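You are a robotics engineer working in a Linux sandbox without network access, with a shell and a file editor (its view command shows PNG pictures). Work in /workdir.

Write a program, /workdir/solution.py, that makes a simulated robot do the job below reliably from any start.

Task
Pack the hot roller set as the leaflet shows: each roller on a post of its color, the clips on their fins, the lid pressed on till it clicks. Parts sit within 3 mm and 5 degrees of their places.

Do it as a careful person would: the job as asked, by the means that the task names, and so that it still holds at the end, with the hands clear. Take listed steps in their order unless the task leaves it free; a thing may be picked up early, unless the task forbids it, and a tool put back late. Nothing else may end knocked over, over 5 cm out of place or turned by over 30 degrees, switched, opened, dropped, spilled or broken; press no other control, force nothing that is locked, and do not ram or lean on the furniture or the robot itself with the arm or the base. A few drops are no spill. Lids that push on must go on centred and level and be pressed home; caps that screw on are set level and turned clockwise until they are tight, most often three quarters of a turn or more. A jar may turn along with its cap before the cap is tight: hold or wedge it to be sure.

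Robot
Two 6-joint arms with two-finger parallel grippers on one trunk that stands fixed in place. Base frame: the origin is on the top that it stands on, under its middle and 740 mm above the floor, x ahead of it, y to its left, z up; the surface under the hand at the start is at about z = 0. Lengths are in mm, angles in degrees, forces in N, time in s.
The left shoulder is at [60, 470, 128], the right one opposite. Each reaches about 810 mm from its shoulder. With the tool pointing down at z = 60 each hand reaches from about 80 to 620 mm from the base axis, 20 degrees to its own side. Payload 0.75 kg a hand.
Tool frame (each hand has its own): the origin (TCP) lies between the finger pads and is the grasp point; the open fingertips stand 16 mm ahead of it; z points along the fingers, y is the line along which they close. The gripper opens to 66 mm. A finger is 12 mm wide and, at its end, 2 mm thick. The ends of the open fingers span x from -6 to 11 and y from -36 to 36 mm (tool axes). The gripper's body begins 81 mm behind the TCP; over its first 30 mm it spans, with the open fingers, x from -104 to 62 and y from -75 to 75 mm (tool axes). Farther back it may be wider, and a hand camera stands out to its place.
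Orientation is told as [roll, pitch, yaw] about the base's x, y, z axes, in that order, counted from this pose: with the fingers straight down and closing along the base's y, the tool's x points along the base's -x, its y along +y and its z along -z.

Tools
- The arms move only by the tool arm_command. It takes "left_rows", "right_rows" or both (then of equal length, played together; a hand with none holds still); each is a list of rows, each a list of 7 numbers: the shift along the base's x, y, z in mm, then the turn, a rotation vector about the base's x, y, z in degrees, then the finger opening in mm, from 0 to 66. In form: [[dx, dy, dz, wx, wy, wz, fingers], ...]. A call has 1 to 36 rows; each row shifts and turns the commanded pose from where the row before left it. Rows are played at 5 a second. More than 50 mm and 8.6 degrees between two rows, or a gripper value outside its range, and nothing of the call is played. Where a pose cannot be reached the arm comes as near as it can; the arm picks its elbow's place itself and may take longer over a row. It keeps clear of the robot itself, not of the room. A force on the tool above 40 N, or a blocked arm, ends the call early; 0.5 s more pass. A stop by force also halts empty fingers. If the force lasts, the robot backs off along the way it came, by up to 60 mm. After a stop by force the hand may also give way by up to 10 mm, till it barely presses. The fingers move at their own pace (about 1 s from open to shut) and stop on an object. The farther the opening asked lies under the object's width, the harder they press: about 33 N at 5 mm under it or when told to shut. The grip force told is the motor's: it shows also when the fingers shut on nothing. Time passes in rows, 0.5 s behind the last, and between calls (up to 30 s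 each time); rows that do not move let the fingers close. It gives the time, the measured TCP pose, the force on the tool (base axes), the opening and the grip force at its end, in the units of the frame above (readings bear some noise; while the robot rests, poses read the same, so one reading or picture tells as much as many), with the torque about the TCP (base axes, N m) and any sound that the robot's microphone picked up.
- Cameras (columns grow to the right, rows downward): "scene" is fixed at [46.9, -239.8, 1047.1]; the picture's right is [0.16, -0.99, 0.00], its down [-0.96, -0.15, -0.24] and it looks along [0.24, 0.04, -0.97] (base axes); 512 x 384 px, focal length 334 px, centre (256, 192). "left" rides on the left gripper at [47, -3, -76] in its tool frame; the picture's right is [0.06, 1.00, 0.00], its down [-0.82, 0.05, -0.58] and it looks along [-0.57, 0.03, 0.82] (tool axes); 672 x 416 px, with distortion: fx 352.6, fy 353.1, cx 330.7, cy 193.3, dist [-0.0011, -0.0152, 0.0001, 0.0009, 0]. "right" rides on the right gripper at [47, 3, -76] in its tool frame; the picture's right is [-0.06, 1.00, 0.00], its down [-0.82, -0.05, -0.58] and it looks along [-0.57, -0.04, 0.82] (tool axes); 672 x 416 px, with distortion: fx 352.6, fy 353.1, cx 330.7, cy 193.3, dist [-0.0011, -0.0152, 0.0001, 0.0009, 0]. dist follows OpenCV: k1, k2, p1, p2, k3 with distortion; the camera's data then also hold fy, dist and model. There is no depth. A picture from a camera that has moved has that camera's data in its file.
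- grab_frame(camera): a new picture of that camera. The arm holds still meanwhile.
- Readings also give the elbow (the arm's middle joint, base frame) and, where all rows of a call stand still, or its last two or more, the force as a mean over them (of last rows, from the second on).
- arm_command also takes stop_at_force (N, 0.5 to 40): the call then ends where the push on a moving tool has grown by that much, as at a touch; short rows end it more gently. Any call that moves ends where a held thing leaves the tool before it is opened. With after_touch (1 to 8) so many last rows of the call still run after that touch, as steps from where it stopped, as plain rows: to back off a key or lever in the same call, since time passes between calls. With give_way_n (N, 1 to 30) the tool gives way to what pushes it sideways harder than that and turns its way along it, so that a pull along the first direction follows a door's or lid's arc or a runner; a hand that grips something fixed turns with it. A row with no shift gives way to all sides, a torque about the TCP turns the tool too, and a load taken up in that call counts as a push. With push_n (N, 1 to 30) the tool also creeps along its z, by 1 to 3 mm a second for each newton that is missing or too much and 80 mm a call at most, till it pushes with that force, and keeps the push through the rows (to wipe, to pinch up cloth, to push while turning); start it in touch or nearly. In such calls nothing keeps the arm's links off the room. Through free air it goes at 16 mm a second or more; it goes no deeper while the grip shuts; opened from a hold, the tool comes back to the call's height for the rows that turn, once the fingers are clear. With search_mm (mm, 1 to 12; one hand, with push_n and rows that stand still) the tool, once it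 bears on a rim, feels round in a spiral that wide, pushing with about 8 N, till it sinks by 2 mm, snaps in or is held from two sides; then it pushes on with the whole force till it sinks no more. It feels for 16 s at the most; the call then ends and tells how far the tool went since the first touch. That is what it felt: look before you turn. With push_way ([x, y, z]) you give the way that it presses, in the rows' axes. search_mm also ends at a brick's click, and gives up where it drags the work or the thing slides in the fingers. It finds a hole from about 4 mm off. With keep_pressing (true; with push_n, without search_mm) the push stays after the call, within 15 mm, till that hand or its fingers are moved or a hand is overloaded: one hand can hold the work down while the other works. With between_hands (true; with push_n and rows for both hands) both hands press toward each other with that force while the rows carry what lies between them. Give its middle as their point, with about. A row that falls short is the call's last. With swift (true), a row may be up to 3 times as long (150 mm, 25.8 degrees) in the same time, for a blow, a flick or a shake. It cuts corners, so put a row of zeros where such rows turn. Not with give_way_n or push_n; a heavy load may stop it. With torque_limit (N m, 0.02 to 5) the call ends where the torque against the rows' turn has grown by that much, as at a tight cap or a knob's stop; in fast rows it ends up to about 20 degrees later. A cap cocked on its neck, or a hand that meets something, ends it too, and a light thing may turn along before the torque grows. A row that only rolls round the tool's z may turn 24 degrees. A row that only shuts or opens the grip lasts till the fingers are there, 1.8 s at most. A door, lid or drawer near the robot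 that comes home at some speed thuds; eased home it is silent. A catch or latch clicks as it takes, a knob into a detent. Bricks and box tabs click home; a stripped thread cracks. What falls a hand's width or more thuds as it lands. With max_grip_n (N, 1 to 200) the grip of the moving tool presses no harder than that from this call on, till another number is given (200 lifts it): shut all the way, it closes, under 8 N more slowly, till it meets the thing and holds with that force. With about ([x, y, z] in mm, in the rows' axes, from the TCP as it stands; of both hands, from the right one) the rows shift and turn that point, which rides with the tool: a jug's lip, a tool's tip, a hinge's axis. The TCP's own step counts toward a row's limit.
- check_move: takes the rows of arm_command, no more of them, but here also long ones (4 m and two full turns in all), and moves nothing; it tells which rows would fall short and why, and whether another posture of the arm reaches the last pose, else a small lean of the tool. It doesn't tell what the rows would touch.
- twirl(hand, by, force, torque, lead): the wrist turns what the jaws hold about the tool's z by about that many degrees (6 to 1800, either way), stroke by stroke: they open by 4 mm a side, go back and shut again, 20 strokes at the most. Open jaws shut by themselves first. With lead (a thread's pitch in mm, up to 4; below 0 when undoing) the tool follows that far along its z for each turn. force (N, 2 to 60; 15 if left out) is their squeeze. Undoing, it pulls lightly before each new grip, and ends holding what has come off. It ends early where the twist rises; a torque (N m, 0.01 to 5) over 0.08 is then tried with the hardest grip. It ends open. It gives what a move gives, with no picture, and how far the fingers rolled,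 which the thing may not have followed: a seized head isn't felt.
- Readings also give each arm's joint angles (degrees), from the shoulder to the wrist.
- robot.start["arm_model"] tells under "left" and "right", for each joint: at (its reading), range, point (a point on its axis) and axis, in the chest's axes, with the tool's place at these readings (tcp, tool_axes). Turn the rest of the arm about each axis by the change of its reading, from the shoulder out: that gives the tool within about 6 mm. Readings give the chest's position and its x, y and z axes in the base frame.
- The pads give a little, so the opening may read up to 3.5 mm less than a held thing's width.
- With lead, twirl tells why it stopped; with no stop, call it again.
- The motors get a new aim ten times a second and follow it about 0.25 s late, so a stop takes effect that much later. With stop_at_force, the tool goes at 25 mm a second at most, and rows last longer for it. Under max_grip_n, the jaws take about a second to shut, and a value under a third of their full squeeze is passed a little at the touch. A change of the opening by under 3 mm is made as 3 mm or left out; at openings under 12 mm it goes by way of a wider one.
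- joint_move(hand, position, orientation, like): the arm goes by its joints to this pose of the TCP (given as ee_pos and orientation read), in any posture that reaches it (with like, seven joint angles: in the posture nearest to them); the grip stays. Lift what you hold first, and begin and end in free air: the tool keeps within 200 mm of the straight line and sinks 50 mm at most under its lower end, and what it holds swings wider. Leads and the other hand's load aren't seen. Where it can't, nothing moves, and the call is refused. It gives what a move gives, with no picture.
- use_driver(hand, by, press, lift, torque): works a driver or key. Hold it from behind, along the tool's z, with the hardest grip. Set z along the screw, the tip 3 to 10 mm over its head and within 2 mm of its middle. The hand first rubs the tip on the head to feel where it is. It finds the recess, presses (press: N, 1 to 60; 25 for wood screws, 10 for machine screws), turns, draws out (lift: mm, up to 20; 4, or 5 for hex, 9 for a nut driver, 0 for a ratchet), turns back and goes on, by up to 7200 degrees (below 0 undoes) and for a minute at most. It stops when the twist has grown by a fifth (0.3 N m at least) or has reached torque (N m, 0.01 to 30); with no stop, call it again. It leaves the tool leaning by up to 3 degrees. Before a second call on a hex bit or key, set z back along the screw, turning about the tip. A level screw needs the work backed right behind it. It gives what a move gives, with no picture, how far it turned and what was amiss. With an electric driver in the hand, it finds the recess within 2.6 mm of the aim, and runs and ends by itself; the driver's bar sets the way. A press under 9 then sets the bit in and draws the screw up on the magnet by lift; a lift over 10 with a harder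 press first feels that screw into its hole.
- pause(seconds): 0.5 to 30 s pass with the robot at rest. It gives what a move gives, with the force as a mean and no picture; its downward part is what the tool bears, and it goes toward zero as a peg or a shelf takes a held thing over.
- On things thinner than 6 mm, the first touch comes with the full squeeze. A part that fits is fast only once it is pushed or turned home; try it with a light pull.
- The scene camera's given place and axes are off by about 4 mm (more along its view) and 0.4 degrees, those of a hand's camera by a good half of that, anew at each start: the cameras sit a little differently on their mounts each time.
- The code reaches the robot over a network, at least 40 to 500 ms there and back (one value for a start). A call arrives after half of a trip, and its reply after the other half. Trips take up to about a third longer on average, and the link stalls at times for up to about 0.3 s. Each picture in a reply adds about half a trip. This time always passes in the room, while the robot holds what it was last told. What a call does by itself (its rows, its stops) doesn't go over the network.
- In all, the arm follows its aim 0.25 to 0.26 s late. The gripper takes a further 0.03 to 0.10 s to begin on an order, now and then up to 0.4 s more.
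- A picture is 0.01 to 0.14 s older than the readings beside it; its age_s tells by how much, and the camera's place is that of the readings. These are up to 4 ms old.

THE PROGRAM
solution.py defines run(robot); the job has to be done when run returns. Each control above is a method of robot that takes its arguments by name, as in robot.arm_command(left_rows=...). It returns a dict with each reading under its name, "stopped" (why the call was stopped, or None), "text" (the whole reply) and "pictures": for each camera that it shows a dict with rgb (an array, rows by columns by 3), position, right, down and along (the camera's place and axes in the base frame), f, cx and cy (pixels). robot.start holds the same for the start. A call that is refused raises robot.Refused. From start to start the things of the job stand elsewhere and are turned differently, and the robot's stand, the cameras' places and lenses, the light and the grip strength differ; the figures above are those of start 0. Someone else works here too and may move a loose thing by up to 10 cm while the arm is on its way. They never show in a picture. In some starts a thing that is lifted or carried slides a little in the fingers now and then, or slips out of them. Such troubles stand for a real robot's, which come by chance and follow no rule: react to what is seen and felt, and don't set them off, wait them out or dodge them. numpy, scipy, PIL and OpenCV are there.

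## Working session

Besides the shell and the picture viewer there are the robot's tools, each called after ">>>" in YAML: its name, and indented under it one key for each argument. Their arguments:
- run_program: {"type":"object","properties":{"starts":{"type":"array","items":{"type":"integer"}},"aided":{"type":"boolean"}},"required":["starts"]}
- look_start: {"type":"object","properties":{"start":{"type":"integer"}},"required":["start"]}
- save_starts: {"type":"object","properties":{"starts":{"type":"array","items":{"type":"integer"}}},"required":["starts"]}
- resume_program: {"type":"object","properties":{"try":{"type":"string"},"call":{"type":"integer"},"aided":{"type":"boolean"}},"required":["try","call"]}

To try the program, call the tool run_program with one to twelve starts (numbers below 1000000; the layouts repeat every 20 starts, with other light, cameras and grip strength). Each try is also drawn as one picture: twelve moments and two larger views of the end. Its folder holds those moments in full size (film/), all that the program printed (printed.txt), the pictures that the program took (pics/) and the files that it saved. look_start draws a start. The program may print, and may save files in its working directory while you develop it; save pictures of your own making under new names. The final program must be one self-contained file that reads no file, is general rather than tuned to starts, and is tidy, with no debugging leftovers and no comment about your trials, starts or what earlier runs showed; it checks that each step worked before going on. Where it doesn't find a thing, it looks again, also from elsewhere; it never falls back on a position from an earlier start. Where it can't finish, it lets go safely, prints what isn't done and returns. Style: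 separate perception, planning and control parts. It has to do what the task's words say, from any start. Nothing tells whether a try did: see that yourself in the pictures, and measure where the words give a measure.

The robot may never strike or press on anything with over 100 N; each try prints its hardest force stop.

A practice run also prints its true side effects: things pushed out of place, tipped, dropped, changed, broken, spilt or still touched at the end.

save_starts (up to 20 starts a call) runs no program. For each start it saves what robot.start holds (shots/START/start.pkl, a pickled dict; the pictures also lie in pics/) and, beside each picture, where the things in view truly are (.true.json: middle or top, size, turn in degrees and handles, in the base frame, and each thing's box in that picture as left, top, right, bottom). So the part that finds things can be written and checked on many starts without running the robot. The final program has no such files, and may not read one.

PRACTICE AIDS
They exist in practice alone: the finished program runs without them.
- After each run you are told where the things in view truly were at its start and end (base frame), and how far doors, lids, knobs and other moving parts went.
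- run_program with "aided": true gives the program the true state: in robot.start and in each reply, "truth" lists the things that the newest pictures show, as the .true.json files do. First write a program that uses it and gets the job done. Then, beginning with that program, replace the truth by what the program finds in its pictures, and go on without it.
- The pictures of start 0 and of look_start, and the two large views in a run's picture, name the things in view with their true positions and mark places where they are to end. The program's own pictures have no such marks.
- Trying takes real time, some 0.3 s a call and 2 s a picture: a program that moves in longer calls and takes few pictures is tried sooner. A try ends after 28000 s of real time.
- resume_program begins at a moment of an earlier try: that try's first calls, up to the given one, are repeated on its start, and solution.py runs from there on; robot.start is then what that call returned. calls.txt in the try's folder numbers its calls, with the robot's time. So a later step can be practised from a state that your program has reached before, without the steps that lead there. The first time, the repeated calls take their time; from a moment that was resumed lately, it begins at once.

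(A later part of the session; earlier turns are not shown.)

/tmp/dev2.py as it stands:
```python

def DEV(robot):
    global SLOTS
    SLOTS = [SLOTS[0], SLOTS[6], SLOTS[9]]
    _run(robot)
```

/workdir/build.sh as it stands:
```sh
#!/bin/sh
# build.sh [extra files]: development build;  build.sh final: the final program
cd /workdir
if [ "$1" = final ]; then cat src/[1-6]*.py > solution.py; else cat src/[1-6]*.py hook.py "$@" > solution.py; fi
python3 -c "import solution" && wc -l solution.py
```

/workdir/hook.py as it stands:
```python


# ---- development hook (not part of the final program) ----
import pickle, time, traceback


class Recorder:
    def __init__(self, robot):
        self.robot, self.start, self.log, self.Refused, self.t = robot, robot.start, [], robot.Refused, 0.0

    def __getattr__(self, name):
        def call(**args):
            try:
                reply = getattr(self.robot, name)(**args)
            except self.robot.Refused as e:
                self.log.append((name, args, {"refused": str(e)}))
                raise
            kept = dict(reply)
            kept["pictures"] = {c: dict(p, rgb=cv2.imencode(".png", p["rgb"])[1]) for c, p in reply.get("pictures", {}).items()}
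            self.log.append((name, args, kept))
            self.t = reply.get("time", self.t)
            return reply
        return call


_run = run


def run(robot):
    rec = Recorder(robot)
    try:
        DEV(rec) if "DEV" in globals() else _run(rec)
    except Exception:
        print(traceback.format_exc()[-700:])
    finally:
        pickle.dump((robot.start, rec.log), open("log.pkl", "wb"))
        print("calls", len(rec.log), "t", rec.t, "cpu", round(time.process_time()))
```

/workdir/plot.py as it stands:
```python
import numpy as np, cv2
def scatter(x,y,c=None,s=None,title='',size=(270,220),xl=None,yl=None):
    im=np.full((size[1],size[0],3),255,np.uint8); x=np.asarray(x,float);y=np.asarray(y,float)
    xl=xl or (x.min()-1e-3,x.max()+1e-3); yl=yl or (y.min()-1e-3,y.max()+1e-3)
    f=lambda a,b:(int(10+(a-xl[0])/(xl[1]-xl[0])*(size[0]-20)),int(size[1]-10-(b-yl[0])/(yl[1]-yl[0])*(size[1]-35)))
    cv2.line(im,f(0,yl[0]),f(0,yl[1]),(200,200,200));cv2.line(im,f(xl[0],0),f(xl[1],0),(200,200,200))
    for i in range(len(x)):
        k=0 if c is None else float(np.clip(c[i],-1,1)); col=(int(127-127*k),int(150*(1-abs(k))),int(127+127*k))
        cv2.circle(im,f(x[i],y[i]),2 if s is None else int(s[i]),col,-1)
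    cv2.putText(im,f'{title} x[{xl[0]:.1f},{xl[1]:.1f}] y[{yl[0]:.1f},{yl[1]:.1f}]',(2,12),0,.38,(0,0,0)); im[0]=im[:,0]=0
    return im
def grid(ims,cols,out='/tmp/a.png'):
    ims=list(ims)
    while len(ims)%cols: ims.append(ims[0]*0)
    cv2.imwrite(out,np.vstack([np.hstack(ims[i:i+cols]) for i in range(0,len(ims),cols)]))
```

```bash
cd /workdir && cat src/50_control.py src/60_job.py
```

```text
# ==================================================================================================
# Control
# ==================================================================================================

SLACK = np.array([0.15, 0.9, 0.42, 0.1, 0.2, 0.12])     # how far each joint trails its command while it moves


class Setback(Exception):
    """A step that did not work, and can be tried anew."""


def sag(joints):
    """How far its own weight bends each joint of an arm."""
    upper, fore, hand = np.sin(np.radians(np.cumsum(joints[[1, 2, 4]])))
    return np.array([0, 1.1 * upper + 0.75 * fore, 0.3 * fore, 0, 0.5 * hand, 0])


def rows_along(commands, opening):
    """The rows that lead through these poses, none of them too long."""
    rows = []
    for first, last in zip(commands, commands[1:]):
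        shift, spin = (last - first)[:3, 3], turn_of(last[:3, :3] @ first[:3, :3].T)
        count = int(max(length(shift) / 49, length(spin) / 8.4)) + 1
        rows += [[*(np.r_[shift, spin] / count).round(4).tolist(), float(opening)]] * count
    return rows


class Arm:
    """One arm. Poses given to it and told by it are true ones, by its calibration.

    Every move starts from the last reading, so that going to the same goal again makes up for what
    was missing.
    """

    def __init__(self, robot, side):
        self.robot, self.side = robot, side
        self.kinematics = Kinematics(robot.start["arm_model"][side], np.array(robot.start["chest position"]))
        self.calibration, self.balance = Calibration(self.kinematics), np.ones(3)
        self.lead, self.opening = np.zeros(6), FULL_OPENING         # lead: how much of the slack is taken up
        self.load, self.load_width = None, 0.0                      # the thing held, posed in the tool's frame
        self.sounds = []
        self.note(robot.start)
        self.mount = inverse(self.read) @ View(robot.start["pictures"][side]).camera

    def note(self, reply):
        axes = Rotation.from_euler("xyz", reply[f"{self.side}_orientation"], degrees=True).as_matrix()
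        self.read = pose(axes @ POINTING_DOWN, reply[f"{self.side}_ee_pos"])
        self.width = reply[f"{self.side}_width"]
        self.sounds.append(str(reply.get("heard", "")))

    @property
    def tool(self):
        return self.calibration.true_pose(self.read)

    @property
    def fingers(self):
        return Thing(fingers_shape(round(self.width)), self.tool)

    @property
    def carried(self):
        return Thing(self.load.shape, self.tool @ self.load.pose)

    @property
    def holding(self):
        return self.load is not None and self.width > 6

    def look(self):
        view = View(self.robot.grab_frame(camera=self.side)["pictures"][self.side], self.balance)
        self.read = view.camera @ inverse(self.mount)
        view.camera = self.calibration.camera(self.kinematics.joints(self.read), self.mount)
        hidden = paint(view, [self.fingers])
        if self.load:
            hidden |= paint(view, [self.carried], "dark" if self.load.shape is LID else None)
        view.hidden = grown(hidden, 6)
        return view

    def send(self, rows, **options):
        """Play the rows. Gives why they were stopped, or None."""
        for start in range(0, len(rows), 36):
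            reply = self.robot.arm_command(**{f"{self.side}_rows": rows[start:start + 36]}, **options)
            self.note(reply)
            if self.load and not self.holding:
                raise Setback(f"the {self.load.shape.name} slipped out of the hand")
            if reply["stopped"]:
                return reply["stopped"]
        return None

    def follow(self, goals, shift, spin, opening):
        """Go through these poses, leading each joint by its sag and slack."""
        self.opening = self.opening if opening is None else min(opening, FULL_OPENING)
        path = pace([self.read, *map(self.calibration.read_pose, goals)], shift, spin)
        joints, commands = self.kinematics.joints(np.array([self.read, *path])), []
        for now, step in zip(joints, np.diff(joints, axis=0, prepend=joints[:1])):
            self.lead = np.clip(self.lead + 12 * step, -SLACK, SLACK)
            commands.append(self.kinematics.forward(now - sag(now) + self.lead))
        stopped = self.send(rows_along(commands, self.opening))
        if stopped:
            raise Setback(f"the {self.side} arm was stopped: {stopped}")

    def travel(self, goal, opening=None):
        """Go there over the top of everything."""
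        self.follow(plan_path(self.kinematics, self.tool, goal, self.load), 42, 7.5, opening)

    def go(self, *goals, opening=None, shift=25):
        """Go through these poses in straight lines."""
        self.follow(goals, shift, 6, opening)

    def settle(self, goal, point, tolerance):
        """Go to the goal till this point of the tool's frame is so near to its place, seen from above."""
        for _ in range(5):
            self.go(goal)
            miss = apply(goal, point) - apply(self.tool, point)
            if length(miss * [1, 1, 0.3]) < tolerance:
                break

    def rest(self, seconds, **options):
        return self.send([[0, 0, 0, 0, 0, 0, float(self.opening)]] * round(5 * seconds), **options)

    def grip(self, opening):
        self.opening = min(opening, FULL_OPENING)
        self.rest(0.4)

    def press(self, force, seconds, **options):
        """Push straight down with this force."""
        self.rest(seconds, push_n=force, push_way=[0, 0, -1], **options)


# ==================================================================================================
# The job
# ==================================================================================================

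class Job:
    def __init__(self, robot):
        self.left, self.right = self.arms = Arm(robot, "left"), Arm(robot, "right")
        self.shoulders = [arm.kinematics.shoulder for arm in self.arms]
        self.scene, self.active = None, None

    # ---- Looking ---------------------------------------------------------------------------------

    def other(self, arm):
        return self.left if arm is self.right else self.right

    def obstacles(self, but=None):
        return Obstacles(self.scene.things(but), self.scene.bench)

    def park(self, arm):
        arm.travel(pose(tool_axes(0, 0), [*arm.kinematics.shoulder[:2] + [240, 0], 260]))

    def use(self, arm):
        """Give the bench to this arm."""
        if arm is not self.active:
            self.park(self.other(arm))
            self.active = arm

    def look_at(self, arm, point, distance, swing=0, lean=10):
        tool = plan_view(arm, point, distance, self.obstacles(), swing, lean)
        if tool is None:
            raise Setback(f"the {arm.side} hand cannot look there")
        self.use(arm)
        arm.travel(tool, FULL_OPENING)
        return arm.look()

    def find_case(self):
        for arm, y in ((self.left, 60), (self.right, -60), (self.left, 220), (self.right, -220)):
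            self.scene = Scene(self.shoulders, pose(place=[360, y, BOARD_TOP + DECK_HEIGHT]))
            case, share = search_case(self.look_at(arm, self.scene.case.middle, 380))
            if share > 0.25:
                self.scene = Scene(self.shoulders, case)
                return
        raise Setback("the case is nowhere to be seen")

    def calibrate(self):
        """Look at the case from several postures of each arm, to learn how their readings are off."""
        sightings = []
        for arm, way in ((self.left, -1), (self.right, 1)):
            for swing, lean, distance in ((-40, 15, 290), (0, 0, 230), (35, 25, 260), (0, 35, 230), (25, 5, 220)):
                view = self.look_at(arm, self.scene.case.middle + 20 * UP, distance, way * swing, lean)
                case = Thing(CASE, align_colours(view, [self.scene.case], 70) @ self.scene.case.pose)
                fit = fit_outlines([view], [case], [], (4, 4, 4, 20, 20, 20), reaches=(10, 8, 6, 4, 3, 2, 2))
                if fit.share > 0.6 and fit.edges > 250:
                    case.pose = fit.motion @ case.pose
                    arm.balance = arm.balance * white_balance(view, case)
                    sightings.append(sighting(arm.calibration, arm.kinematics.joints(arm.read), arm.mount,
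                                              view, case.pose, fit))
        case, misfits = calibrate(sightings, self.scene.case.pose)
        self.scene = Scene(self.shoulders, case)

    def find_lid(self):
        middle = self.scene.bench.pose[:3, 3]
        places = [middle + [x, y, 50] for x, y in ((0, 260), (-100, 260), (0, 380), (0, 160))]
        for place in ([self.scene.lid.middle] if self.scene.lid else []) + places:
            view = self.look_at(self.left, place, 340, 0, 0)
            if self.scene.locate_lid(view):
                return view
        self.scene.lid = None
        raise Setback("the lid is nowhere to be seen")

    def survey(self, wide=False):
        """Look for loose parts to the right of the case and in front of it, or all over the bench."""
        middle = self.scene.bench.pose[:3, 3]
        looks = [(self.right, x, y) for x, y in ((-150, -60), (20, -200), (20, -340), (-150, -250))]
        if wide:
            looks += [(self.right, x, y) for x, y in ((-60, -470), (100, -450), (120, -150), (0, 0), (-260, -100))]
            looks += [(self.left, x, y) for x, y in ((-230, 80), (-150, 250), (0, 0), (100, 130), (0, 400))]
        for arm, x, y in looks:
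            self.scene.update([self.look_at(arm, middle + [x, y, 30], 380, 0, 0)])

    # ---- Taking ----------------------------------------------------------------------------------

    def choose(self, slot):
        """The easiest next step toward filling the slot."""
        for wide in (False, True, None):
            plans = [plan_step(thing, slot, self.scene, self.arms)
                     for thing in self.scene.loose if thing.shape is slot.shape]
            if any(plans):
                return cheapest(*plans)
            if wide is not None:
                self.survey(wide)
        raise Setback(f"no {slot.shape.name} is within reach")

    def inspect(self, plan, slot):
        """Look at the thing from afar and from close by, and plan again by what is seen."""
        arm, scene = plan.arm, self.scene
        views = [self.look_at(arm, plan.thing.middle, 240, lean=5)]
        for close in (False, True):
            if close:
                arm.travel(plan_close_view((plan.thing.pose @ plan.grip)[:3, :3], plan.thing.middle, self.obstacles()))
                views.append(arm.look())
            scene.update(views)
            near = [thing for thing in scene.loose if thing.shape is slot.shape
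                    and length(thing.middle - plan.thing.middle) < (20 if close else 60)]
            if not near:
                raise Setback(f"the {slot.shape.name} is no longer where it was")
            thing = min(near, key=lambda thing: length(thing.middle - plan.thing.middle))
            scene.refine(thing, views)
            plan = plan_step(thing, slot, scene, [arm])
            if not plan:
                raise Setback(f"the {slot.shape.name} cannot be taken as it lies")
        return plan

    def pick(self, plan):
        arm, thing = plan.arm, plan.thing
        tool = thing.pose @ plan.grip
        around = [other.highest for other in self.scene.things() if length(other.middle - thing.middle) < 90]
        clear = max(around) + 12 - lowest_point(tool)
        if length((arm.tool - tool)[:2, 3]) > 130:
            arm.travel(lifted(tool))
        opening = self.obstacles(thing).opening(tool, plan.width)
        arm.go(raised(tool, clear + 25), raised(tool, clear + 8), opening=opening, shift=35)
        arm.settle(raised(tool, clear), PAD, 2)
        arm.go(raised(tool, 7))
        arm.settle(tool, PAD, 1.2)
        arm.grip(0)
        arm.load_width = plan.width
        if abs(arm.width - plan.width + 2) > 5:
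            raise Setback(f"the fingers missed the {thing.shape.name}")
        arm.load = Thing(thing.shape, centred(inverse(arm.tool) @ thing.pose, plan.grip))
        self.scene.loose = [other for other in self.scene.loose if other is not thing]

    def measure_load(self, arm):
        """See how the thing sits in the hand. Gives the view."""
        view = arm.look()
        held, share = fit_held(view, arm.carried, arm.fingers, self.scene.packed())
        arm.load.pose = inverse(arm.tool) @ held.pose
        if share < 0.3:
            raise Setback(f"the {held.shape.name} does not show well in the hand")
        return view

    # ---- Putting ---------------------------------------------------------------------------------

    def release(self, arm):
        """Open the fingers as far as there is room, and draw them up."""
        arm.load, opening = None, self.obstacles().opening(arm.tool, max(arm.load_width, arm.width))
        arm.grip(opening)
        arm.go(raised(arm.tool, np.clip(TRAVEL_HEIGHT + 15 - lowest_point(arm.tool), 20, 50)), shift=20)

    def seat(self, arm, slot, goal):
        """Lower the held thing into its slot, feeling for the way in where it catches, and press it home."""
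        def tool_at(height):
            return raised(goal, height) @ inverse(arm.load.pose)

        def height():
            return arm.carried.pose[2, 3] - goal[2, 3]

        top, entry = TRAVEL_HEIGHT - goal[2, 3], slot.ledges[0]
        arm.go(tool_at(top + 5), tool_at(top - 12), shift=35)
        arm.go(tool_at(entry + 22))
        self.measure_load(arm)
        arm.go(tool_at(entry + 12))
        arm.settle(tool_at(entry + 6), arm.load.pose[:3, 3], 0.8)
        for ledge in slot.ledges:
            if height() > ledge - 3.5:
                arm.go(tool_at(ledge - 8), shift=8)
            if height() > ledge - 3.5:
                print(slot.name, "search", round(height(), 1))
                arm.press(12, 1, search_mm=5 if ledge == entry else 3)
        if 2 < height() < ledge - 3.5:
            arm.go(raised(arm.tool, -height()), shift=15)
        if height() < 6:
            arm.press(slot.force, 0.6 + slot.force / 15)
        self.measure_load(arm)
        if height() > 4:
            raise Setback(f"the {slot.shape.name} does not go home")

    def insert(self, arm, slot, goal):
        """Put the held part on its post or fin."""
        arm.travel(plan_hover(goal, arm.load))
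        case = self.scene.locate_case(self.measure_load(arm))
        if case is None:
            raise Setback("the case does not show where it was")
        goal = plan_placing(arm, slot_goals(Thing(CASE, case), slot), self.obstacles())
        if goal is None:
            raise Setback(f"the {slot.shape.name} cannot be put in as it sits in the hand")
        self.seat(arm, slot, goal)
        self.release(arm)
        self.scene.filled.append(slot)
        self.check([slot], arm)

    def check(self, slots, arm):
        """Look whether these parts sit in their places."""
        middle = np.mean([self.scene.seated(slot).middle for slot in slots], axis=0)
        view = self.look_at(arm, middle, 220)
        case = self.scene.locate_case(view)
        for slot in slots:
            fault = "cannot be seen" if case is None else self.scene.seat_fault(slot, [view], case)
            if fault:
                print(slot.name, fault)

    def set_down(self, arm, goal):
        """Set the held part down on the bench."""
        arm.travel(lifted(goal @ inverse(arm.load.pose), arm.load))
        self.measure_load(arm)
        arm.go(raised(goal, 75) @ inverse(arm.load.pose), raised(goal, 30) @ inverse(arm.load.pose), shift=35)
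        self.measure_load(arm)
        for height in (8, -2):
            arm.go(raised(goal, height) @ inverse(arm.load.pose), shift=15)
        thing = Thing(arm.load.shape, goal)
        self.release(arm)
        self.scene.loose.append(thing)

    def free_hand(self):
        """After a setback: set down what the hand still holds, or look where it has fallen."""
        arm, scene = self.active, self.scene
        if arm.holding:
            shape = arm.load.shape
            arm.go(lifted(arm.tool, arm.load))
            spots = free_spots(arm.carried, scene.shared_spots() + scene.spare_spots(), scene.things(), 12)
            for rest, _ in shape.rests:
                goal = plan_placing(arm, resting_goals(shape, spots, [rest]), self.obstacles())
                if goal is not None:
                    return self.set_down(arm, goal)
            raise Setback(f"there is no room to set the {shape.name} down")
        if not arm.opening:
            fallen = arm.load and arm.carried
            self.release(arm)
            if fallen:
                scene.update([self.look_at(arm, [*fallen.middle[:2], 30], 380, 0, 0)])

    def fill(self, slot):
        for _ in range(8):
            try:
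                self.free_hand()
                plan = self.inspect(self.choose(slot), slot)
                self.pick(plan)
                if plan.slot:
                    return self.insert(plan.arm, slot, plan.goal)
                self.set_down(plan.arm, plan.goal)
            except Setback as setback:
                print(f"{slot.name}: {setback}")

    # ---- The lid ---------------------------------------------------------------------------------

    def take_lid(self):
        scene, views = self.scene, [self.find_lid()]
        for close in (False, True):
            if close:
                handle = apply(scene.lid.pose, LID.holds[0].point)
                plan.arm.travel(plan_close_view((scene.lid.pose @ plan.grip)[:3, :3], handle, self.obstacles()))
                views.append(plan.arm.look())
                if scene.refine(scene.lid, views) < 0.55:
                    raise Setback("the lid is no longer where it was")
            plan = plan_step(scene.lid, LID_SLOT, scene, [self.left])
            if not plan:
                raise Setback("the lid is out of reach")
        self.pick(plan)
        return plan

    def close_lid(self):
        scene, arm = self.scene, self.left
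        case = scene.locate_case(self.look_at(arm, scene.case.middle, 260, -20, 15))
        plan = self.take_lid()
        arm.travel(raised(lifted(plan.goal @ plan.grip, arm.load), 10))
        seen = scene.locate_case(self.measure_load(arm))
        print("case through lid", None if seen is None else ((seen - case)[:3, 3].round(1), turn_of(seen @ inverse(case)).round(1)))
        goal = plan_placing(arm, slot_goals(Thing(CASE, case), LID_SLOT), self.obstacles(scene.lid))
        try:
            self.seat(arm, LID_SLOT, goal)
        except Setback as s:
            print(s)
        print(set(arm.sounds))
        scene.lid = None
        self.release(arm)
        self.look_at(arm, apply(goal, [0, 0, 30]), 340)
        self.park(arm)

    def do(self):
        self.find_case()
        self.calibrate()
        self.survey()
        self.find_lid()
        for slot in SLOTS:
            self.fill(slot)
        self.close_lid()


def centred(held, grip):
    """The pose that a thing takes in the tool's frame once the jaws have squared and centred it."""
    point = apply(grip, PAD)
    squared = pose(turn_onto(held[:3, :3] @ grip[:3, 1], [0, 1, 0]) @ held[:3, :3])
    return shifted(squared, apply(held, point) * [1, 0, 1] - apply(squared, point))


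def run(robot):
    Job(robot).do()
```

```bash
cd /workdir && cat dev.py replay.py /tmp/r13.py /tmp/dump.py; ls runs
```

```text
import glob,pickle,sys
for _f in sorted(glob.glob('/workdir/src/[1-6]*.py')): exec(compile(open(_f).read(),_f,'exec'))
sys.path.insert(0,'/workdir')
from plot import *
np.set_printoptions(precision=2,suppress=True,linewidth=200)
def read_pose_of(r,h): return pose(Rotation.from_euler('xyz',r[h+'_orientation'],degrees=True).as_matrix()@POINTING_DOWN,r[h+'_ee_pos'])
def overlay(view,things,others=(),zoom=1,col=(255,255,0),im=None):
    im=cv2.resize(view.rgb.clip(0,255).astype(np.uint8),None,fx=zoom,fy=zoom,interpolation=cv2.INTER_CUBIC) if im is None else im
    for t in things:
        P,n,so=outline(view,t,3/zoom); uv=view.project(P); k=view.shows(uv,0)
        if not k.any(): continue
        met,_=trace(view,(uv-.7*n)[k],list(things)+list(others))
        for u in uv[k][met==so[k]]: cv2.circle(im,tuple(np.round((u+.5)*zoom-.5).astype(int)),0,col,-1)
    return im
def old_run(run):
    """calibrated views of an exploration run"""
    log=pickle.load(open(f'/workdir/runs/{run}/log.pkl','rb')); st=log[0][1]
    cal={h:Calibration(Kinematics(st['arm_model'][h],st['chest position'])) for h in('left','right')}
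    V=[]
    for tag,h,T,r,g in log[1:]:
        if g is None: continue
        c=list(g['pictures'])[0]; v=View(g['pictures'][c]); v.tag=tag; v.hand=c; v.r=r
        Tt=read_pose_of(r,c); v.q=cal[c].kinematics.joints(Tt); v.mount=inverse(Tt)@v.camera; v.cal=cal[c]
        v.hidden=grown(paint(v,[Thing(fingers_shape(round(r[c+'_width'])),Tt)]),6); V.append(v)
    S=[];case=None
    for v in V:
        if v.tag!='cal': continue
        if case is None: case,sc=search_case(v); print('search',case[:3,3],heading(case[:3,0]),sc)
        c=Thing(CASE,case); c.pose=align_colours(v,[c])@c.pose
        f=fit_outlines([v],[c],[],[4,4,4,20,20,20],reaches=(10,8,6,4,3,2,2)); c.pose=f.motion@c.pose
        S.append(sighting(v.cal,v.q,v.mount,v,c.pose,f)); print(f.edges,round(f.share,2),end=' | ')
    case,mis=calibrate(S,case); print('\ncase',case[:3,3],heading(case[:3,0]),mis)
    for v in V: v.camera=v.cal.camera(v.q,v.mount)
    return V,Thing(CASE,case),st,cal
import json
def truth_things(n):
    out=[]
    seen=set()
    for f in sorted(glob.glob(f'/workdir/shots/{n%20}/pics/*.true.json')):
        for t in json.load(open(f))['things']:
            k=(t['name'],tuple(t['centre']))
            if k in seen: continue
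            seen.add(k); c=np.array(t['centre'],float)
            sh={'large hot roller':ROLLERS['teal'],'medium hot roller':ROLLERS['purple'],'small hot roller':ROLLERS['pink'],'roller clip':CLIP,'roller case lid':LID}.get(t['name'])
            if sh is None: continue
            th=Thing(sh,pose(about_z(t['yaw']+90),c-sh.middle)); th.t=t; out.append(th)
    return out
def crop(view,thing,things,size=260,others=(),draw=True):
    uv=view.project(apply(thing.pose,thing.shape.points)); c=(uv.min(0)+uv.max(0))/2; half=(uv.max(0)-uv.min(0)).max()*.65+4; z=size/2/half
    M=np.array([[z,0,size/2-z*c[0]],[0,z,size/2-z*c[1]]]); im=cv2.warpAffine(view.rgb,M,(size,size),flags=cv2.INTER_CUBIC).clip(0,255); im=(255*(im/255)**.75).astype(np.uint8)
    for t in (things if draw else []):
        P,n,so=outline(view,t,5/z); u=view.project(P); k=view.shows(u,0)
        if not k.any(): continue
        met,_=trace(view,(u-.7*n)[k],list(things)+list(others))
        for p in u[k][met==so[k]]: cv2.circle(im,tuple(np.round(p*z+M[:,2]).astype(int)),0,(255,255,0),-1)
    return np.ascontiguousarray(im[::-1,::-1,::-1])
def hull_dist(px,corners):
    h=cv2.convexHull(corners.astype(np.float32))[:,0].astype(float); s=np.roll(h,-1,0)-h; L=np.linalg.norm(s,axis=1); k=L>1e-4; n=s[k,::-1]*[1,-1]/L[k,None]
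    return ((px[:,None]-h[k])*n).sum(2).max(1)
def fit_shape(views,build,p,free,T0,others=(),reaches=(4,3,3,2,2),cam=.4,prior=3.):
    """fit shape parameters, pose (x y z yaw) and small camera shifts"""
    x=np.zeros(len(free)+4+2*len(views)); p0=dict(p); C0=[v.camera.copy() for v in views]
    def mk(x):
        q=dict(p0); q.update({k:p0[k]+x[i] for i,k in enumerate(free)}); n=len(free)
        for j,v in enumerate(views): v.camera=C0[j]@pose(place=[*x[n+4+2*j:n+6+2*j],0])
        return q,Thing(build(q),pose(about_z(x[n+3])@T0[:3,:3],T0[:3,3]+x[n:n+3]))
    for R in reaches:
        q,t=mk(x); obs=[]
        for v in views:
            P,n,off=find_edges(v,[t],list(others),R); k=~np.isnan(off); P,n,off=P[k],n[k],off[k]; uv=v.project(P)
            met,_=trace(v,uv-.7*n,[t]); obs.append([(uv+n*off[:,None])[met==s] for s in t.shape.solids])
        def res(x):
            q,t=mk(x); r=[hull_dist(o,v.project(apply(t.pose,s.points))) for v,ob in zip(views,obs) for s,o in zip(t.shape.solids,ob) if len(o)]
            return np.r_[np.concatenate(r),x[:len(free)]/prior,x[len(free)+4:]/cam]
        def jac(x):
            r=res(x); return np.column_stack([(res(x+.05*e)-r)/.05 for e in np.eye(len(x))])
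        s=least_squares(res,x,jac,loss='cauchy',f_scale=.6,max_nfev=4); x=s.x
    q,t=mk(x); print({k:round(float(q[k]),1) for k in free},'pose',t.pose[:3,3],round(heading(t.pose[:3,0]),1),'n',len(s.fun),'med',np.median(abs(s.fun)).round(2))
    return q,t
def mkview(d):
    v=View(dict(rgb=np.zeros((8,8,3),np.uint8),f=1,cx=0,cy=0,right=[1,0,0],down=[0,1,0],along=[0,0,1],position=[0,0,0]))
    v.rgb=d['rgb']; v.size=np.array(v.rgb.shape[1::-1]); v.matrix=d['matrix']; v.distortion=d['distortion']; v.camera=d['camera'].copy()
    v.hidden=np.zeros(v.rgb.shape[:2],bool); v.colours=v.sort_colours(); v.tool=d['tool']; v.width=d['width']; v.k=d['k']; v.side=d['side']; return v
def shape_named(n): return {s.name:s for s in [*PARTS,CASE,LID,ARM_BASE]}[n]
def load_dump(run):
    V,L,case=pickle.load(open(f'/tmp/d_{run}.pkl','rb')); C={}
    def view(k):
        if k not in C: C[k]=mkview(V[k]); C[k].hidden=V[k]['hidden'].copy(); C[k].where=V[k]['where']
        return C[k]
    for l in L: l['O']=[Thing(shape_named(n),p) for n,p in l['others']]
    return view,L,case,V
def joint_fit(samples,build,p,free,reaches=(4,3,2),prior=1.,sig=None):
    """samples: (views, pose, others, spread6); shared shape parameters, a pose step for each"""
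    n=len(free); x=np.zeros(n); Y=np.zeros((len(samples),6))
    def shape(x): return build({**p,**{k:p[k]+x[i] for i,k in enumerate(free)}})
    def placed(sh,s,y): return Thing(sh,nudged(s[1],y,apply(s[1],sh.middle)))
    for R in reaches:
        sh=shape(x); OB=[]
        for s,y in zip(samples,Y):
            t=placed(sh,s,y); ob=[]
            for v in s[0]:
                P,nn,off=find_edges(v,[t],list(s[2]),R); k=~np.isnan(off); P,nn,off=P[k],nn[k],off[k]; uv=v.project(P)
                met=trace(v,uv-.7*nn,[t])[0] if k.any() else np.zeros(0,object); ob.append([(uv+nn*off[:,None])[met==so] for so in sh.solids])
            OB.append(ob)
        def res(sh,i,y):
            t=placed(sh,samples[i],y); return np.concatenate([np.zeros(0)]+[hull_dist(o,v.project(apply(t.pose,so.points))) for v,ob in zip(samples[i][0],OB[i]) for so,o in zip(sh.solids,ob) if len(o)])
        for it in range(2):
            sh=shape(x); shs=[shape(x+.05*e) for e in np.eye(n)]; H=np.eye(n)/prior**2; g=-x/prior**2; back=[]; E=[]
            for i,s in enumerate(samples):
                r=res(sh,i,Y[i]); A=np.column_stack([(res(z,i,Y[i])-r)/.05 for z in shs]); B=np.column_stack([(res(sh,i,Y[i]+.05*e)-r)/.05 for e in np.eye(6)])
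                w=.1/(1+(r/.7)**2); Pm=np.diag(1/np.array(s[3],float)**2); D=np.linalg.inv(B.T@(B*w[:,None])+Pm); C=A.T@(B*w[:,None]); gb=-B.T@(w*r)-Pm@Y[i]
                H=H+A.T@(A*w[:,None])-C@D@C.T; g=g-A.T@(w*r)-C@D@gb; back.append((D,C,gb)); E.append(abs(r))
            dx=np.linalg.solve(H,g); x=x+dx
            for i,(D,C,gb) in enumerate(back): Y[i]+=D@(gb-C.T@dx)
    q={**p,**{k:round(float(p[k]+x[i]),2) for i,k in enumerate(free)}}; print(q,'sd',np.sqrt(np.diag(np.linalg.inv(H))),'med',np.median(np.concatenate(E)).round(2),len(samples))
    return q,[placed(shape(x),s,y) for s,y in zip(samples,Y)],Y
"""exec after setting RUN (and optionally CURRENT=True): replays a try; fills LOOKS_, CALLS, FITS"""
import pickle,sys,glob,copy,io,contextlib
sys.path.insert(0,'/workdir')
exec(open('/workdir/dev.py').read())
_src=open(f'/workdir/runs/{RUN}/solution.py').read()
if globals().get('CURRENT'): _src=''.join(open(f).read() for f in sorted(glob.glob('/workdir/src/[1-6]*.py')))+_src[_src.index('\n\n# ---- development hook'):]
exec(compile(_src,'sol','exec'))
class End(BaseException): pass
class Fake:
    class Refused(Exception): pass
    def __init__(s): s.start,s.log=pickle.load(open(f'/workdir/runs/{RUN}/log.pkl','rb')); s.k=0; s.t=0
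    def __getattr__(s,name):
        def call(**a):
            if s.k>=min(len(s.log),globals().get('UPTO',9999)): raise End()
            n,args,r=s.log[s.k]; s.k+=1
            if n!=name or (n=='grab_frame' and a!=args): print('DIVERGED at',s.k,name,n); raise End()
            if 'refused' in r: raise s.Refused(r['refused'])
            r=dict(r); r['pictures']={c:dict(p,rgb=cv2.imdecode(p['rgb'],1)) for c,p in r['pictures'].items()}; s.t=r.get('time',s.t); s.last=r; s.args=args
            return r
        return call
robot=Fake(); VIEWS={}; CALLS={}; FITS=[]; JOB=[]; STACK=[]
def wrap_(owner,name,after=None,before=None):
    f=owner[name] if isinstance(owner,dict) else getattr(owner,name)
    def g(*a,**k):
        if before: before(*a,**k)
        STACK.append(name)
        try: r=f(*a,**k)
        finally: STACK.pop()
        if after: after(r,*a,**k)
        return r
    owner.__setitem__(name,g) if isinstance(owner,dict) else setattr(owner,name,g)
def _look(v,arm): v.k=robot.k; v.arm=arm; v.tool=arm.tool; v.where='/'.join(STACK); VIEWS[robot.k]=v
wrap_(Arm,'look',_look)
AIM=[None]
def _aim(arm,goals,*a): AIM[0]=goals[-1]
wrap_(Arm,'follow',None,_aim)
def _send(r,arm,rows,**o):
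    CALLS[robot.k]=dict(arm=arm,aim=AIM[0],read=arm.read.copy(),tool=arm.tool,reply=robot.last,where='/'.join(x for x in STACK if x not in('follow','rest')),n=len(rows),load=arm.carried if arm.load else None,o=o); AIM[0]=None
wrap_(Arm,'send',_send)
def _fit(f,views,things,others,*a,**k): FITS.append(dict(k=robot.k,fit=f,views=views,before=[Thing(t.shape,t.pose.copy()) for t in things],after=[Thing(t.shape,f.motion@t.pose) for t in things],others=[Thing(t.shape,t.pose.copy()) for t in others],where='/'.join(STACK)))
wrap_(globals(),'fit_outlines',_fit)
wrap_(Job,'__init__',lambda r,j,*a:JOB.append(j))
for _c in(Job,Arm,Scene):
    for _n,_f in list(vars(_c).items()):
        if callable(_f) and _n not in('__init__','look','send','do','note','follow','use','fill'): wrap_(_c,_n)
def play(quiet=False):
    try:
        with contextlib.redirect_stdout(io.StringIO() if quiet else sys.stdout): DEV(robot) if 'DEV' in globals() else _run(robot)
    except End: pass
def show_fit(F,zoom=1):
    v=F['views'][-1]; im=overlay(v,F['before'],F['others'],zoom,(255,0,0)); im=overlay(v,F['after'],F['others'],zoom,(255,255,0),im)
    im=np.ascontiguousarray(im[::-1,::-1,::-1]); cv2.putText(im,f"{F['k']} {F['where'].split('/')[-1]} {F['fit'].edges} {F['fit'].share:.2f}",(5,18),0,.6,(0,255,0),2); return im
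def show_view(k,things=(),scale=1):
    im=np.ascontiguousarray(overlay(VIEWS[k],list(things))[::-1,::-1,::-1]); im=cv2.resize(im,None,fx=scale,fy=scale,interpolation=cv2.INTER_AREA); cv2.putText(im,f"{k} {VIEWS[k].where}",(5,18),0,.55,(0,255,0),2); return im
def list_fits(a=0,b=9999):
    for F in FITS:
        if a<=F['k']<=b: print(F['k'],F['where'],F['before'][0].shape.name,F['fit'].edges,round(F['fit'].share,2),'rot',turn_of(F['fit'].motion).round(1),'d',(F['after'][0].middle-F['before'][0].middle).round(1),'at',F['after'][0].middle.round(1))
def list_calls(a=0,b=9999,only=''):
    for k,c in CALLS.items():
        if a<=k<=b and only in c['where']:
            arm=c['arm']; r=c['reply']; s=arm.side; q=arm.kinematics.joints(c['read']); Rq=about_z(q[0])
            e='' if c['aim'] is None else f"err {(Rq.T@(c['tool']-c['aim'])[:3,3]).round(1)} {length(turn_of(c['tool']@inverse(c['aim']))):.1f}"
            print(k,f"{r['time']:.0f}",s[0],c['where'][-20:],c['n'],'tcp',c['tool'][:3,3].round().astype(int),e,'F',np.round(r[s+'_ft_force']).astype(int),'w',r[s+'_width'],('foot '+str(c['load'].pose[:3,3].round(1))) if c['load'] else '',r.get('heard',''),(r['stopped'] or '')[:60])
exec(open('/workdir/dev.py').read())
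rng=np.random.default_rng(0); ims=[]
for n in(101,102,105,108):
    view,L,case,V=load_dump(f'009_start{n}')
    LL=[l for l in L if l['name']=='lid' and l['where']=='close_lid']; load=inverse(view(LL[0]['k']-1).tool)@LL[0]['before']
    for l in LL[:2]:
        v=view(l['k']-1); t=Thing(LID,v.tool@load); F=Thing(fingers_shape(round(v.width)),v.tool); A=v.tool[:3,:3]
        v.hidden=grown(paint(v,[F])|paint(v,[t],'dark'),6); r,sh=fit_held(v,t,F,l['O'])
        f=fit_outlines([v],l['O'],[],(0.1,0.1,1.5,4,4,.7),reaches=(12,8,6,4,3,2,2))
        print(n,l['k'],round(sh,2),(inverse(t.pose)@r.pose)[:3,3],turn_of(inverse(t.pose)@r.pose),'case',f.edges,round(f.share,2),(f.motion@l['O'][0].pose-l['O'][0].pose)[:3,3],turn_of(f.motion)[2].round(2))
        x=rng.normal(size=3)*[6,4,3]; t2=Thing(LID,nudged(t.pose,np.r_[A@[0,x[0],0],A@[x[1],0,x[2]]],apply(v.tool,PAD))); r2,sh=fit_held(v,t2,F,l['O']); print('      ',x,round(sh,2),(inverse(r.pose)@r2.pose)[:3,3],turn_of(inverse(r.pose)@r2.pose))
    ims.append(np.ascontiguousarray(overlay(v.unmasked(),[r],[F],im=overlay(v,[Thing(o.shape,f.motion@o.pose) for o in l['O']],col=(0,255,0)))[::-1,::-1,::-1]))
grid(ims[2:],2)
import sys,pickle
RUN=sys.argv[1]
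exec(open('/workdir/replay.py').read())
play(True)
def vd(v):
    c=[c for c in CALLS if c<v.k and CALLS[c]['arm'] is v.arm]
    return dict(k=v.k,rgb=v.rgb,camera=v.camera,matrix=v.matrix,distortion=v.distortion,tool=v.tool,width=CALLS[max(c)]['reply'][v.arm.side+'_width'],side=v.arm.side,hidden=v.hidden,where=v.where)
V={k:vd(v) for k,v in VIEWS.items()}
L=[dict(k=F['k'],where=F['where'],name=F['before'][0].shape.name,before=F['before'][0].pose,after=F['after'][0].pose,others=[(t.shape.name,t.pose) for t in F['others'] if t.shape.name not in('hand','fingers')],views=[v.k for v in F['views']],share=F['fit'].share,edges=F['fit'].edges) for F in FITS]
pickle.dump((V,L,JOB[0].scene.case.pose),open(f'/tmp/d_{RUN}.pkl','wb'))
print(RUN,[(i+1,r['heard']) for i,(n,a,r) in enumerate(robot.log) if 'heard' in r],len(robot.log))
002_start1
003_start0
004_start0
005_start3
005_start5
006_start0
006_start5
007_start1
007_start2
007_start5
008_start1
008_start5
009_start101
009_start102
009_start105
009_start108
```

```bash
cd /workdir && ./build.sh /tmp/dev2.py
```

```text
1683 solution.py
```

>>> run_program:
  starts: [101,102,103,104]

```text
start 101: the program ran to its end; ended at 316 s after 215 calls; force stops 0; side effects: none; picture: runs/010_start101/film.png
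truly, at the start (base frame, mm): large hot roller middle [460.0, -163.0, 41.0], turned -84.0 degrees; large hot roller middle [372.0, -293.0, 41.0], turned 81.0 degrees; large hot roller middle [315.0, -281.0, 41.0], turned -102.0 degrees; medium hot roller middle [425.0, -324.0, 42.0], turned -142.0 degrees; medium hot roller middle [287.0, -331.0, 42.0], turned 176.0 degrees; medium hot roller middle [492.0, -230.0, 41.0], turned -109.0 degrees; small hot roller middle [411.0, -374.0, 42.0], turned 156.0 degrees; small hot roller middle [218.0, -324.0, 42.0], turned 91.0 degrees; small hot roller middle [383.0, -183.0, 41.0], turned -58.0 degrees; roller clip middle [226.0, 83.0, 28.0], turned -7.0 degrees; roller clip middle [495.0, -300.0, 28.0], turned -155.0 degrees; roller case lid middle [375.0, 229.0, 59.0], turned 18.0 degrees; hot roller case middle [358.0, -30.0, 52.0], turned -90.0 degrees; roller board middle [358.0, -30.0, 5.0], turned -90.0 degrees; hot roller leaflet middle [643.0, -20.0, 133.0], turned -91.0 degrees; blue guest towel middle [349.0, -552.0, 22.0], its own corners [[425.0, -649.0, 3.0], [329.0, -586.0, 3.0], [217.0, -589.0, 35.0], [402.0, -404.0, 13.0]], 30% lying open
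truly, at the end (base frame, mm): large hot roller middle [402.0, 40.0, 83.0], turned -64.0 degrees; large hot roller middle [372.0, -293.0, 41.0], turned 81.0 degrees; large hot roller middle [315.0, -281.0, 41.0], turned -102.0 degrees; medium hot roller middle [425.0, -324.0, 41.0], turned -142.0 degrees; medium hot roller middle [287.0, -331.0, 41.0], turned 176.0 degrees; medium hot roller middle [492.0, -230.0, 41.0], turned -109.0 degrees; small hot roller middle [309.0, 40.0, 83.0], turned -112.0 degrees; small hot roller middle [218.0, -324.0, 41.0], turned 91.0 degrees; small hot roller middle [383.0, -183.0, 41.0], turned -58.0 degrees; roller clip middle [226.0, 83.0, 28.0], turned -7.0 degrees; roller clip middle [360.0, -99.0, 70.0], turned 90.0 degrees; roller clip middle [495.0, -300.0, 28.0], turned -155.0 degrees; roller case lid middle [358.0, -30.0, 94.0], turned -90.0 degrees; blue guest towel middle [349.0, -552.0, 22.0], its own corners [[425.0, -649.0, 3.0], [329.0, -586.0, 3.0], [217.0, -589.0, 34.0], [402.0, -404.0, 13.0]], 30% lying open; lavender guest soap middle [417.0, 430.0, 19.0], turned -86.0 degrees; bamboo drain grid middle [450.0, 528.0, 19.0], turned -2.0 degrees
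pink roller 1: the pink roller does not go home
pink roller 1: the pink roller does not go home
case through lid None
lid search 7.6
{'', 'snap'}
calls 215 t 315.5 cpu 56

start 102: the program ran to its end; ended at 309 s after 158 calls; force stops 0; side effects: none; picture: runs/010_start102/film.png
truly, at the start (base frame, mm): large hot roller middle [374.0, -213.0, 41.0], turned 2.0 degrees; large hot roller middle [422.0, -157.0, 41.0], turned -12.0 degrees; large hot roller middle [318.0, -259.0, 42.0], turned 155.0 degrees; medium hot roller middle [449.0, -272.0, 42.0], turned -166.0 degrees; medium hot roller middle [408.0, -100.0, 41.0], turned -20.0 degrees; medium hot roller middle [476.0, -159.0, 41.0], turned -42.0 degrees; small hot roller middle [374.0, -273.0, 42.0], turned 57.0 degrees; small hot roller middle [502.0, -240.0, 41.0], turned -18.0 degrees; small hot roller middle [313.0, -208.0, 41.0], turned 20.0 degrees; roller clip middle [295.0, -105.0, 28.0], turned -126.0 degrees; roller clip middle [135.0, -123.0, 19.0], turned 174.0 degrees; roller clip middle [253.0, -223.0, 28.0], turned -84.0 degrees; roller case lid middle [338.0, 348.0, 59.0], turned -94.0 degrees; hot roller case middle [358.0, 70.0, 52.0], turned -90.0 degrees; roller board middle [358.0, 70.0, 5.0], turned -90.0 degrees; hot roller leaflet middle [641.0, 22.0, 133.0], turned -90.0 degrees
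truly, at the end (base frame, mm): large hot roller middle [400.0, 140.0, 83.0], turned 79.0 degrees; large hot roller middle [421.0, -157.0, 41.0], turned -12.0 degrees; large hot roller middle [317.0, -259.0, 42.0], turned 155.0 degrees; medium hot roller middle [448.0, -272.0, 42.0], turned -166.0 degrees; medium hot roller middle [407.0, -100.0, 41.0], turned -20.0 degrees; medium hot roller middle [475.0, -159.0, 41.0], turned -42.0 degrees; small hot roller middle [373.0, -273.0, 42.0], turned 57.0 degrees; small hot roller middle [306.0, 143.0, 83.0], turned 26.0 degrees; small hot roller middle [312.0, -208.0, 41.0], turned 20.0 degrees; roller clip middle [294.0, -105.0, 28.0], turned -126.0 degrees; roller clip middle [351.0, 3.0, 70.0], turned 88.0 degrees; roller clip middle [252.0, -223.0, 28.0], turned -84.0 degrees; roller case lid middle [354.0, 71.0, 94.0], turned -92.0 degrees; blue guest towel middle [348.0, -452.0, 22.0], its own corners [[424.0, -550.0, 3.0], [329.0, -487.0, 3.0], [216.0, -489.0, 34.0], [402.0, -304.0, 13.0]], 30% lying open; lavender guest soap middle [417.0, 530.0, 19.0], turned -86.0 degrees; lavender guest soap middle [483.0, 530.0, 19.0], turned -93.0 degrees
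pink roller 1 search 45.9
clip 1 search 13.9
case through lid (array([ 0.5,  0.9, -1.7]), array([-0. , -0.1,  0.1]))
lid search 4.4
{'', 'snap'}
calls 158 t 308.5 cpu 41

start 103: the program ran to its end; ended at 252 s after 173 calls; force stops 0; side effects: none; picture: runs/010_start103/film.png
truly, at the start (base frame, mm): large hot roller middle [322.0, -327.0, 41.0], turned -137.0 degrees; large hot roller middle [396.0, -368.0, 42.0], turned 16.0 degrees; large hot roller middle [411.0, -309.0, 41.0], turned 58.0 degrees; medium hot roller middle [444.0, -237.0, 41.0], turned 0.0 degrees; medium hot roller middle [453.0, -364.0, 42.0], turned 117.0 degrees; medium hot roller middle [513.0, -321.0, 41.0], turned 126.0 degrees; small hot roller middle [497.0, -152.0, 41.0], turned 174.0 degrees; small hot roller middle [309.0, -234.0, 41.0], turned -20.0 degrees; small hot roller middle [331.0, -195.0, 41.0], turned -90.0 degrees; roller clip middle [208.0, -201.0, 28.0], turned 17.0 degrees; roller clip middle [254.0, -223.0, 28.0], turned -7.0 degrees; roller clip middle [384.0, -243.0, 28.0], turned -134.0 degrees; roller case lid middle [363.0, 268.0, 59.0], turned 23.0 degrees; hot roller case middle [358.0, -30.0, 52.0], turned -90.0 degrees; roller board middle [358.0, -30.0, 5.0], turned -90.0 degrees; hot roller leaflet middle [645.0, -31.0, 133.0], turned -89.0 degrees
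truly, at the end (base frame, mm): large hot roller middle [402.0, 40.0, 83.0], turned -105.0 degrees; large hot roller middle [396.0, -368.0, 42.0], turned 16.0 degrees; large hot roller middle [411.0, -309.0, 41.0], turned 58.0 degrees; medium hot roller middle [444.0, -237.0, 41.0], turned 0.0 degrees; medium hot roller middle [453.0, -364.0, 42.0], turned 117.0 degrees; medium hot roller middle [513.0, -321.0, 42.0], turned 126.0 degrees; small hot roller middle [497.0, -152.0, 41.0], turned 173.0 degrees; small hot roller middle [308.0, 40.0, 83.0], turned -11.0 degrees; small hot roller middle [331.0, -195.0, 41.0], turned -90.0 degrees; roller clip middle [208.0, -201.0, 28.0], turned 17.0 degrees; roller clip middle [358.0, -99.0, 70.0], turned -90.0 degrees; roller clip middle [384.0, -243.0, 28.0], turned -134.0 degrees; roller case lid middle [358.0, -30.0, 94.0], turned -90.0 degrees; blue guest towel middle [348.0, -552.0, 22.0], its own corners [[424.0, -650.0, 3.0], [329.0, -587.0, 3.0], [217.0, -589.0, 35.0], [402.0, -404.0, 13.0]], 30% lying open; lavender guest soap middle [417.0, 430.0, 19.0], turned -86.0 degrees; bamboo drain grid middle [450.0, 528.0, 19.0], turned -2.0 degrees
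pink roller 1: the pink roller does not go home
clip 1 search 8.5
case through lid None
{'', 'snap'}
calls 173 t 252.0 cpu 32

start 104: the program ran to its end; ended at 355 s after 217 calls; force stops 0; side effects: none; picture: runs/010_start104/film.png
truly, at the start (base frame, mm): large hot roller middle [510.0, -246.0, 41.0], turned 13.0 degrees; large hot roller middle [392.0, -212.0, 41.0], turned 164.0 degrees; large hot roller middle [304.0, -163.0, 41.0], turned -40.0 degrees; medium hot roller middle [338.0, -278.0, 42.0], turned -15.0 degrees; medium hot roller middle [488.0, -190.0, 41.0], turned -67.0 degrees; medium hot roller middle [284.0, -277.0, 42.0], turned 45.0 degrees; small hot roller middle [419.0, -161.0, 41.0], turned -21.0 degrees; small hot roller middle [460.0, -101.0, 41.0], turned -86.0 degrees; small hot roller middle [343.0, -82.0, 41.0], turned -159.0 degrees; roller clip middle [71.0, -95.0, 19.0], turned 169.0 degrees; roller clip middle [281.0, -89.0, 28.0], turned 19.0 degrees; roller clip middle [305.0, -232.0, 28.0], turned -86.0 degrees; roller case lid middle [325.0, 310.0, 59.0], turned -90.0 degrees; hot roller case middle [358.0, 70.0, 52.0], turned -90.0 degrees; roller board middle [358.0, 70.0, 5.0], turned -90.0 degrees; hot roller leaflet middle [640.0, 50.0, 133.0], turned -90.0 degrees
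truly, at the end (base frame, mm): large hot roller middle [510.0, -246.0, 41.0], turned 13.0 degrees; large hot roller middle [402.0, 140.0, 83.0], turned -136.0 degrees; large hot roller middle [59.0, -157.0, 16.0], turned -176.0 degrees; medium hot roller middle [338.0, -278.0, 42.0], turned -15.0 degrees; medium hot roller middle [488.0, -190.0, 41.0], turned -67.0 degrees; medium hot roller middle [284.0, -277.0, 42.0], turned 45.0 degrees; small hot roller middle [419.0, -161.0, 41.0], turned -21.0 degrees; small hot roller middle [460.0, -101.0, 41.0], turned -86.0 degrees; small hot roller middle [307.0, 140.0, 83.0], turned -122.0 degrees; roller clip middle [356.0, 2.0, 70.0], turned 90.0 degrees; roller clip middle [281.0, -89.0, 28.0], turned 19.0 degrees; roller clip middle [305.0, -232.0, 28.0], turned -86.0 degrees; roller case lid middle [358.0, 71.0, 94.0], turned -90.0 degrees; blue guest towel middle [349.0, -452.0, 22.0], its own corners [[425.0, -549.0, 3.0], [329.0, -486.0, 3.0], [217.0, -489.0, 34.0], [402.0, -304.0, 13.0]], 30% lying open; soap board middle [563.0, 580.0, 4.0], turned -90.0 degrees; bamboo towel tray middle [628.0, -430.0, 14.0], turned -90.0 degrees
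teal roller 1: the teal roller slipped out of the hand
pink roller 1: the case does not show where it was
clip 1 search 8.4
case through lid (array([ 0.3,  1. , -1.5]), array([-0.2, -0. , -0.1]))
{'', 'snap'}
calls 217 t 354.4 cpu 44
```

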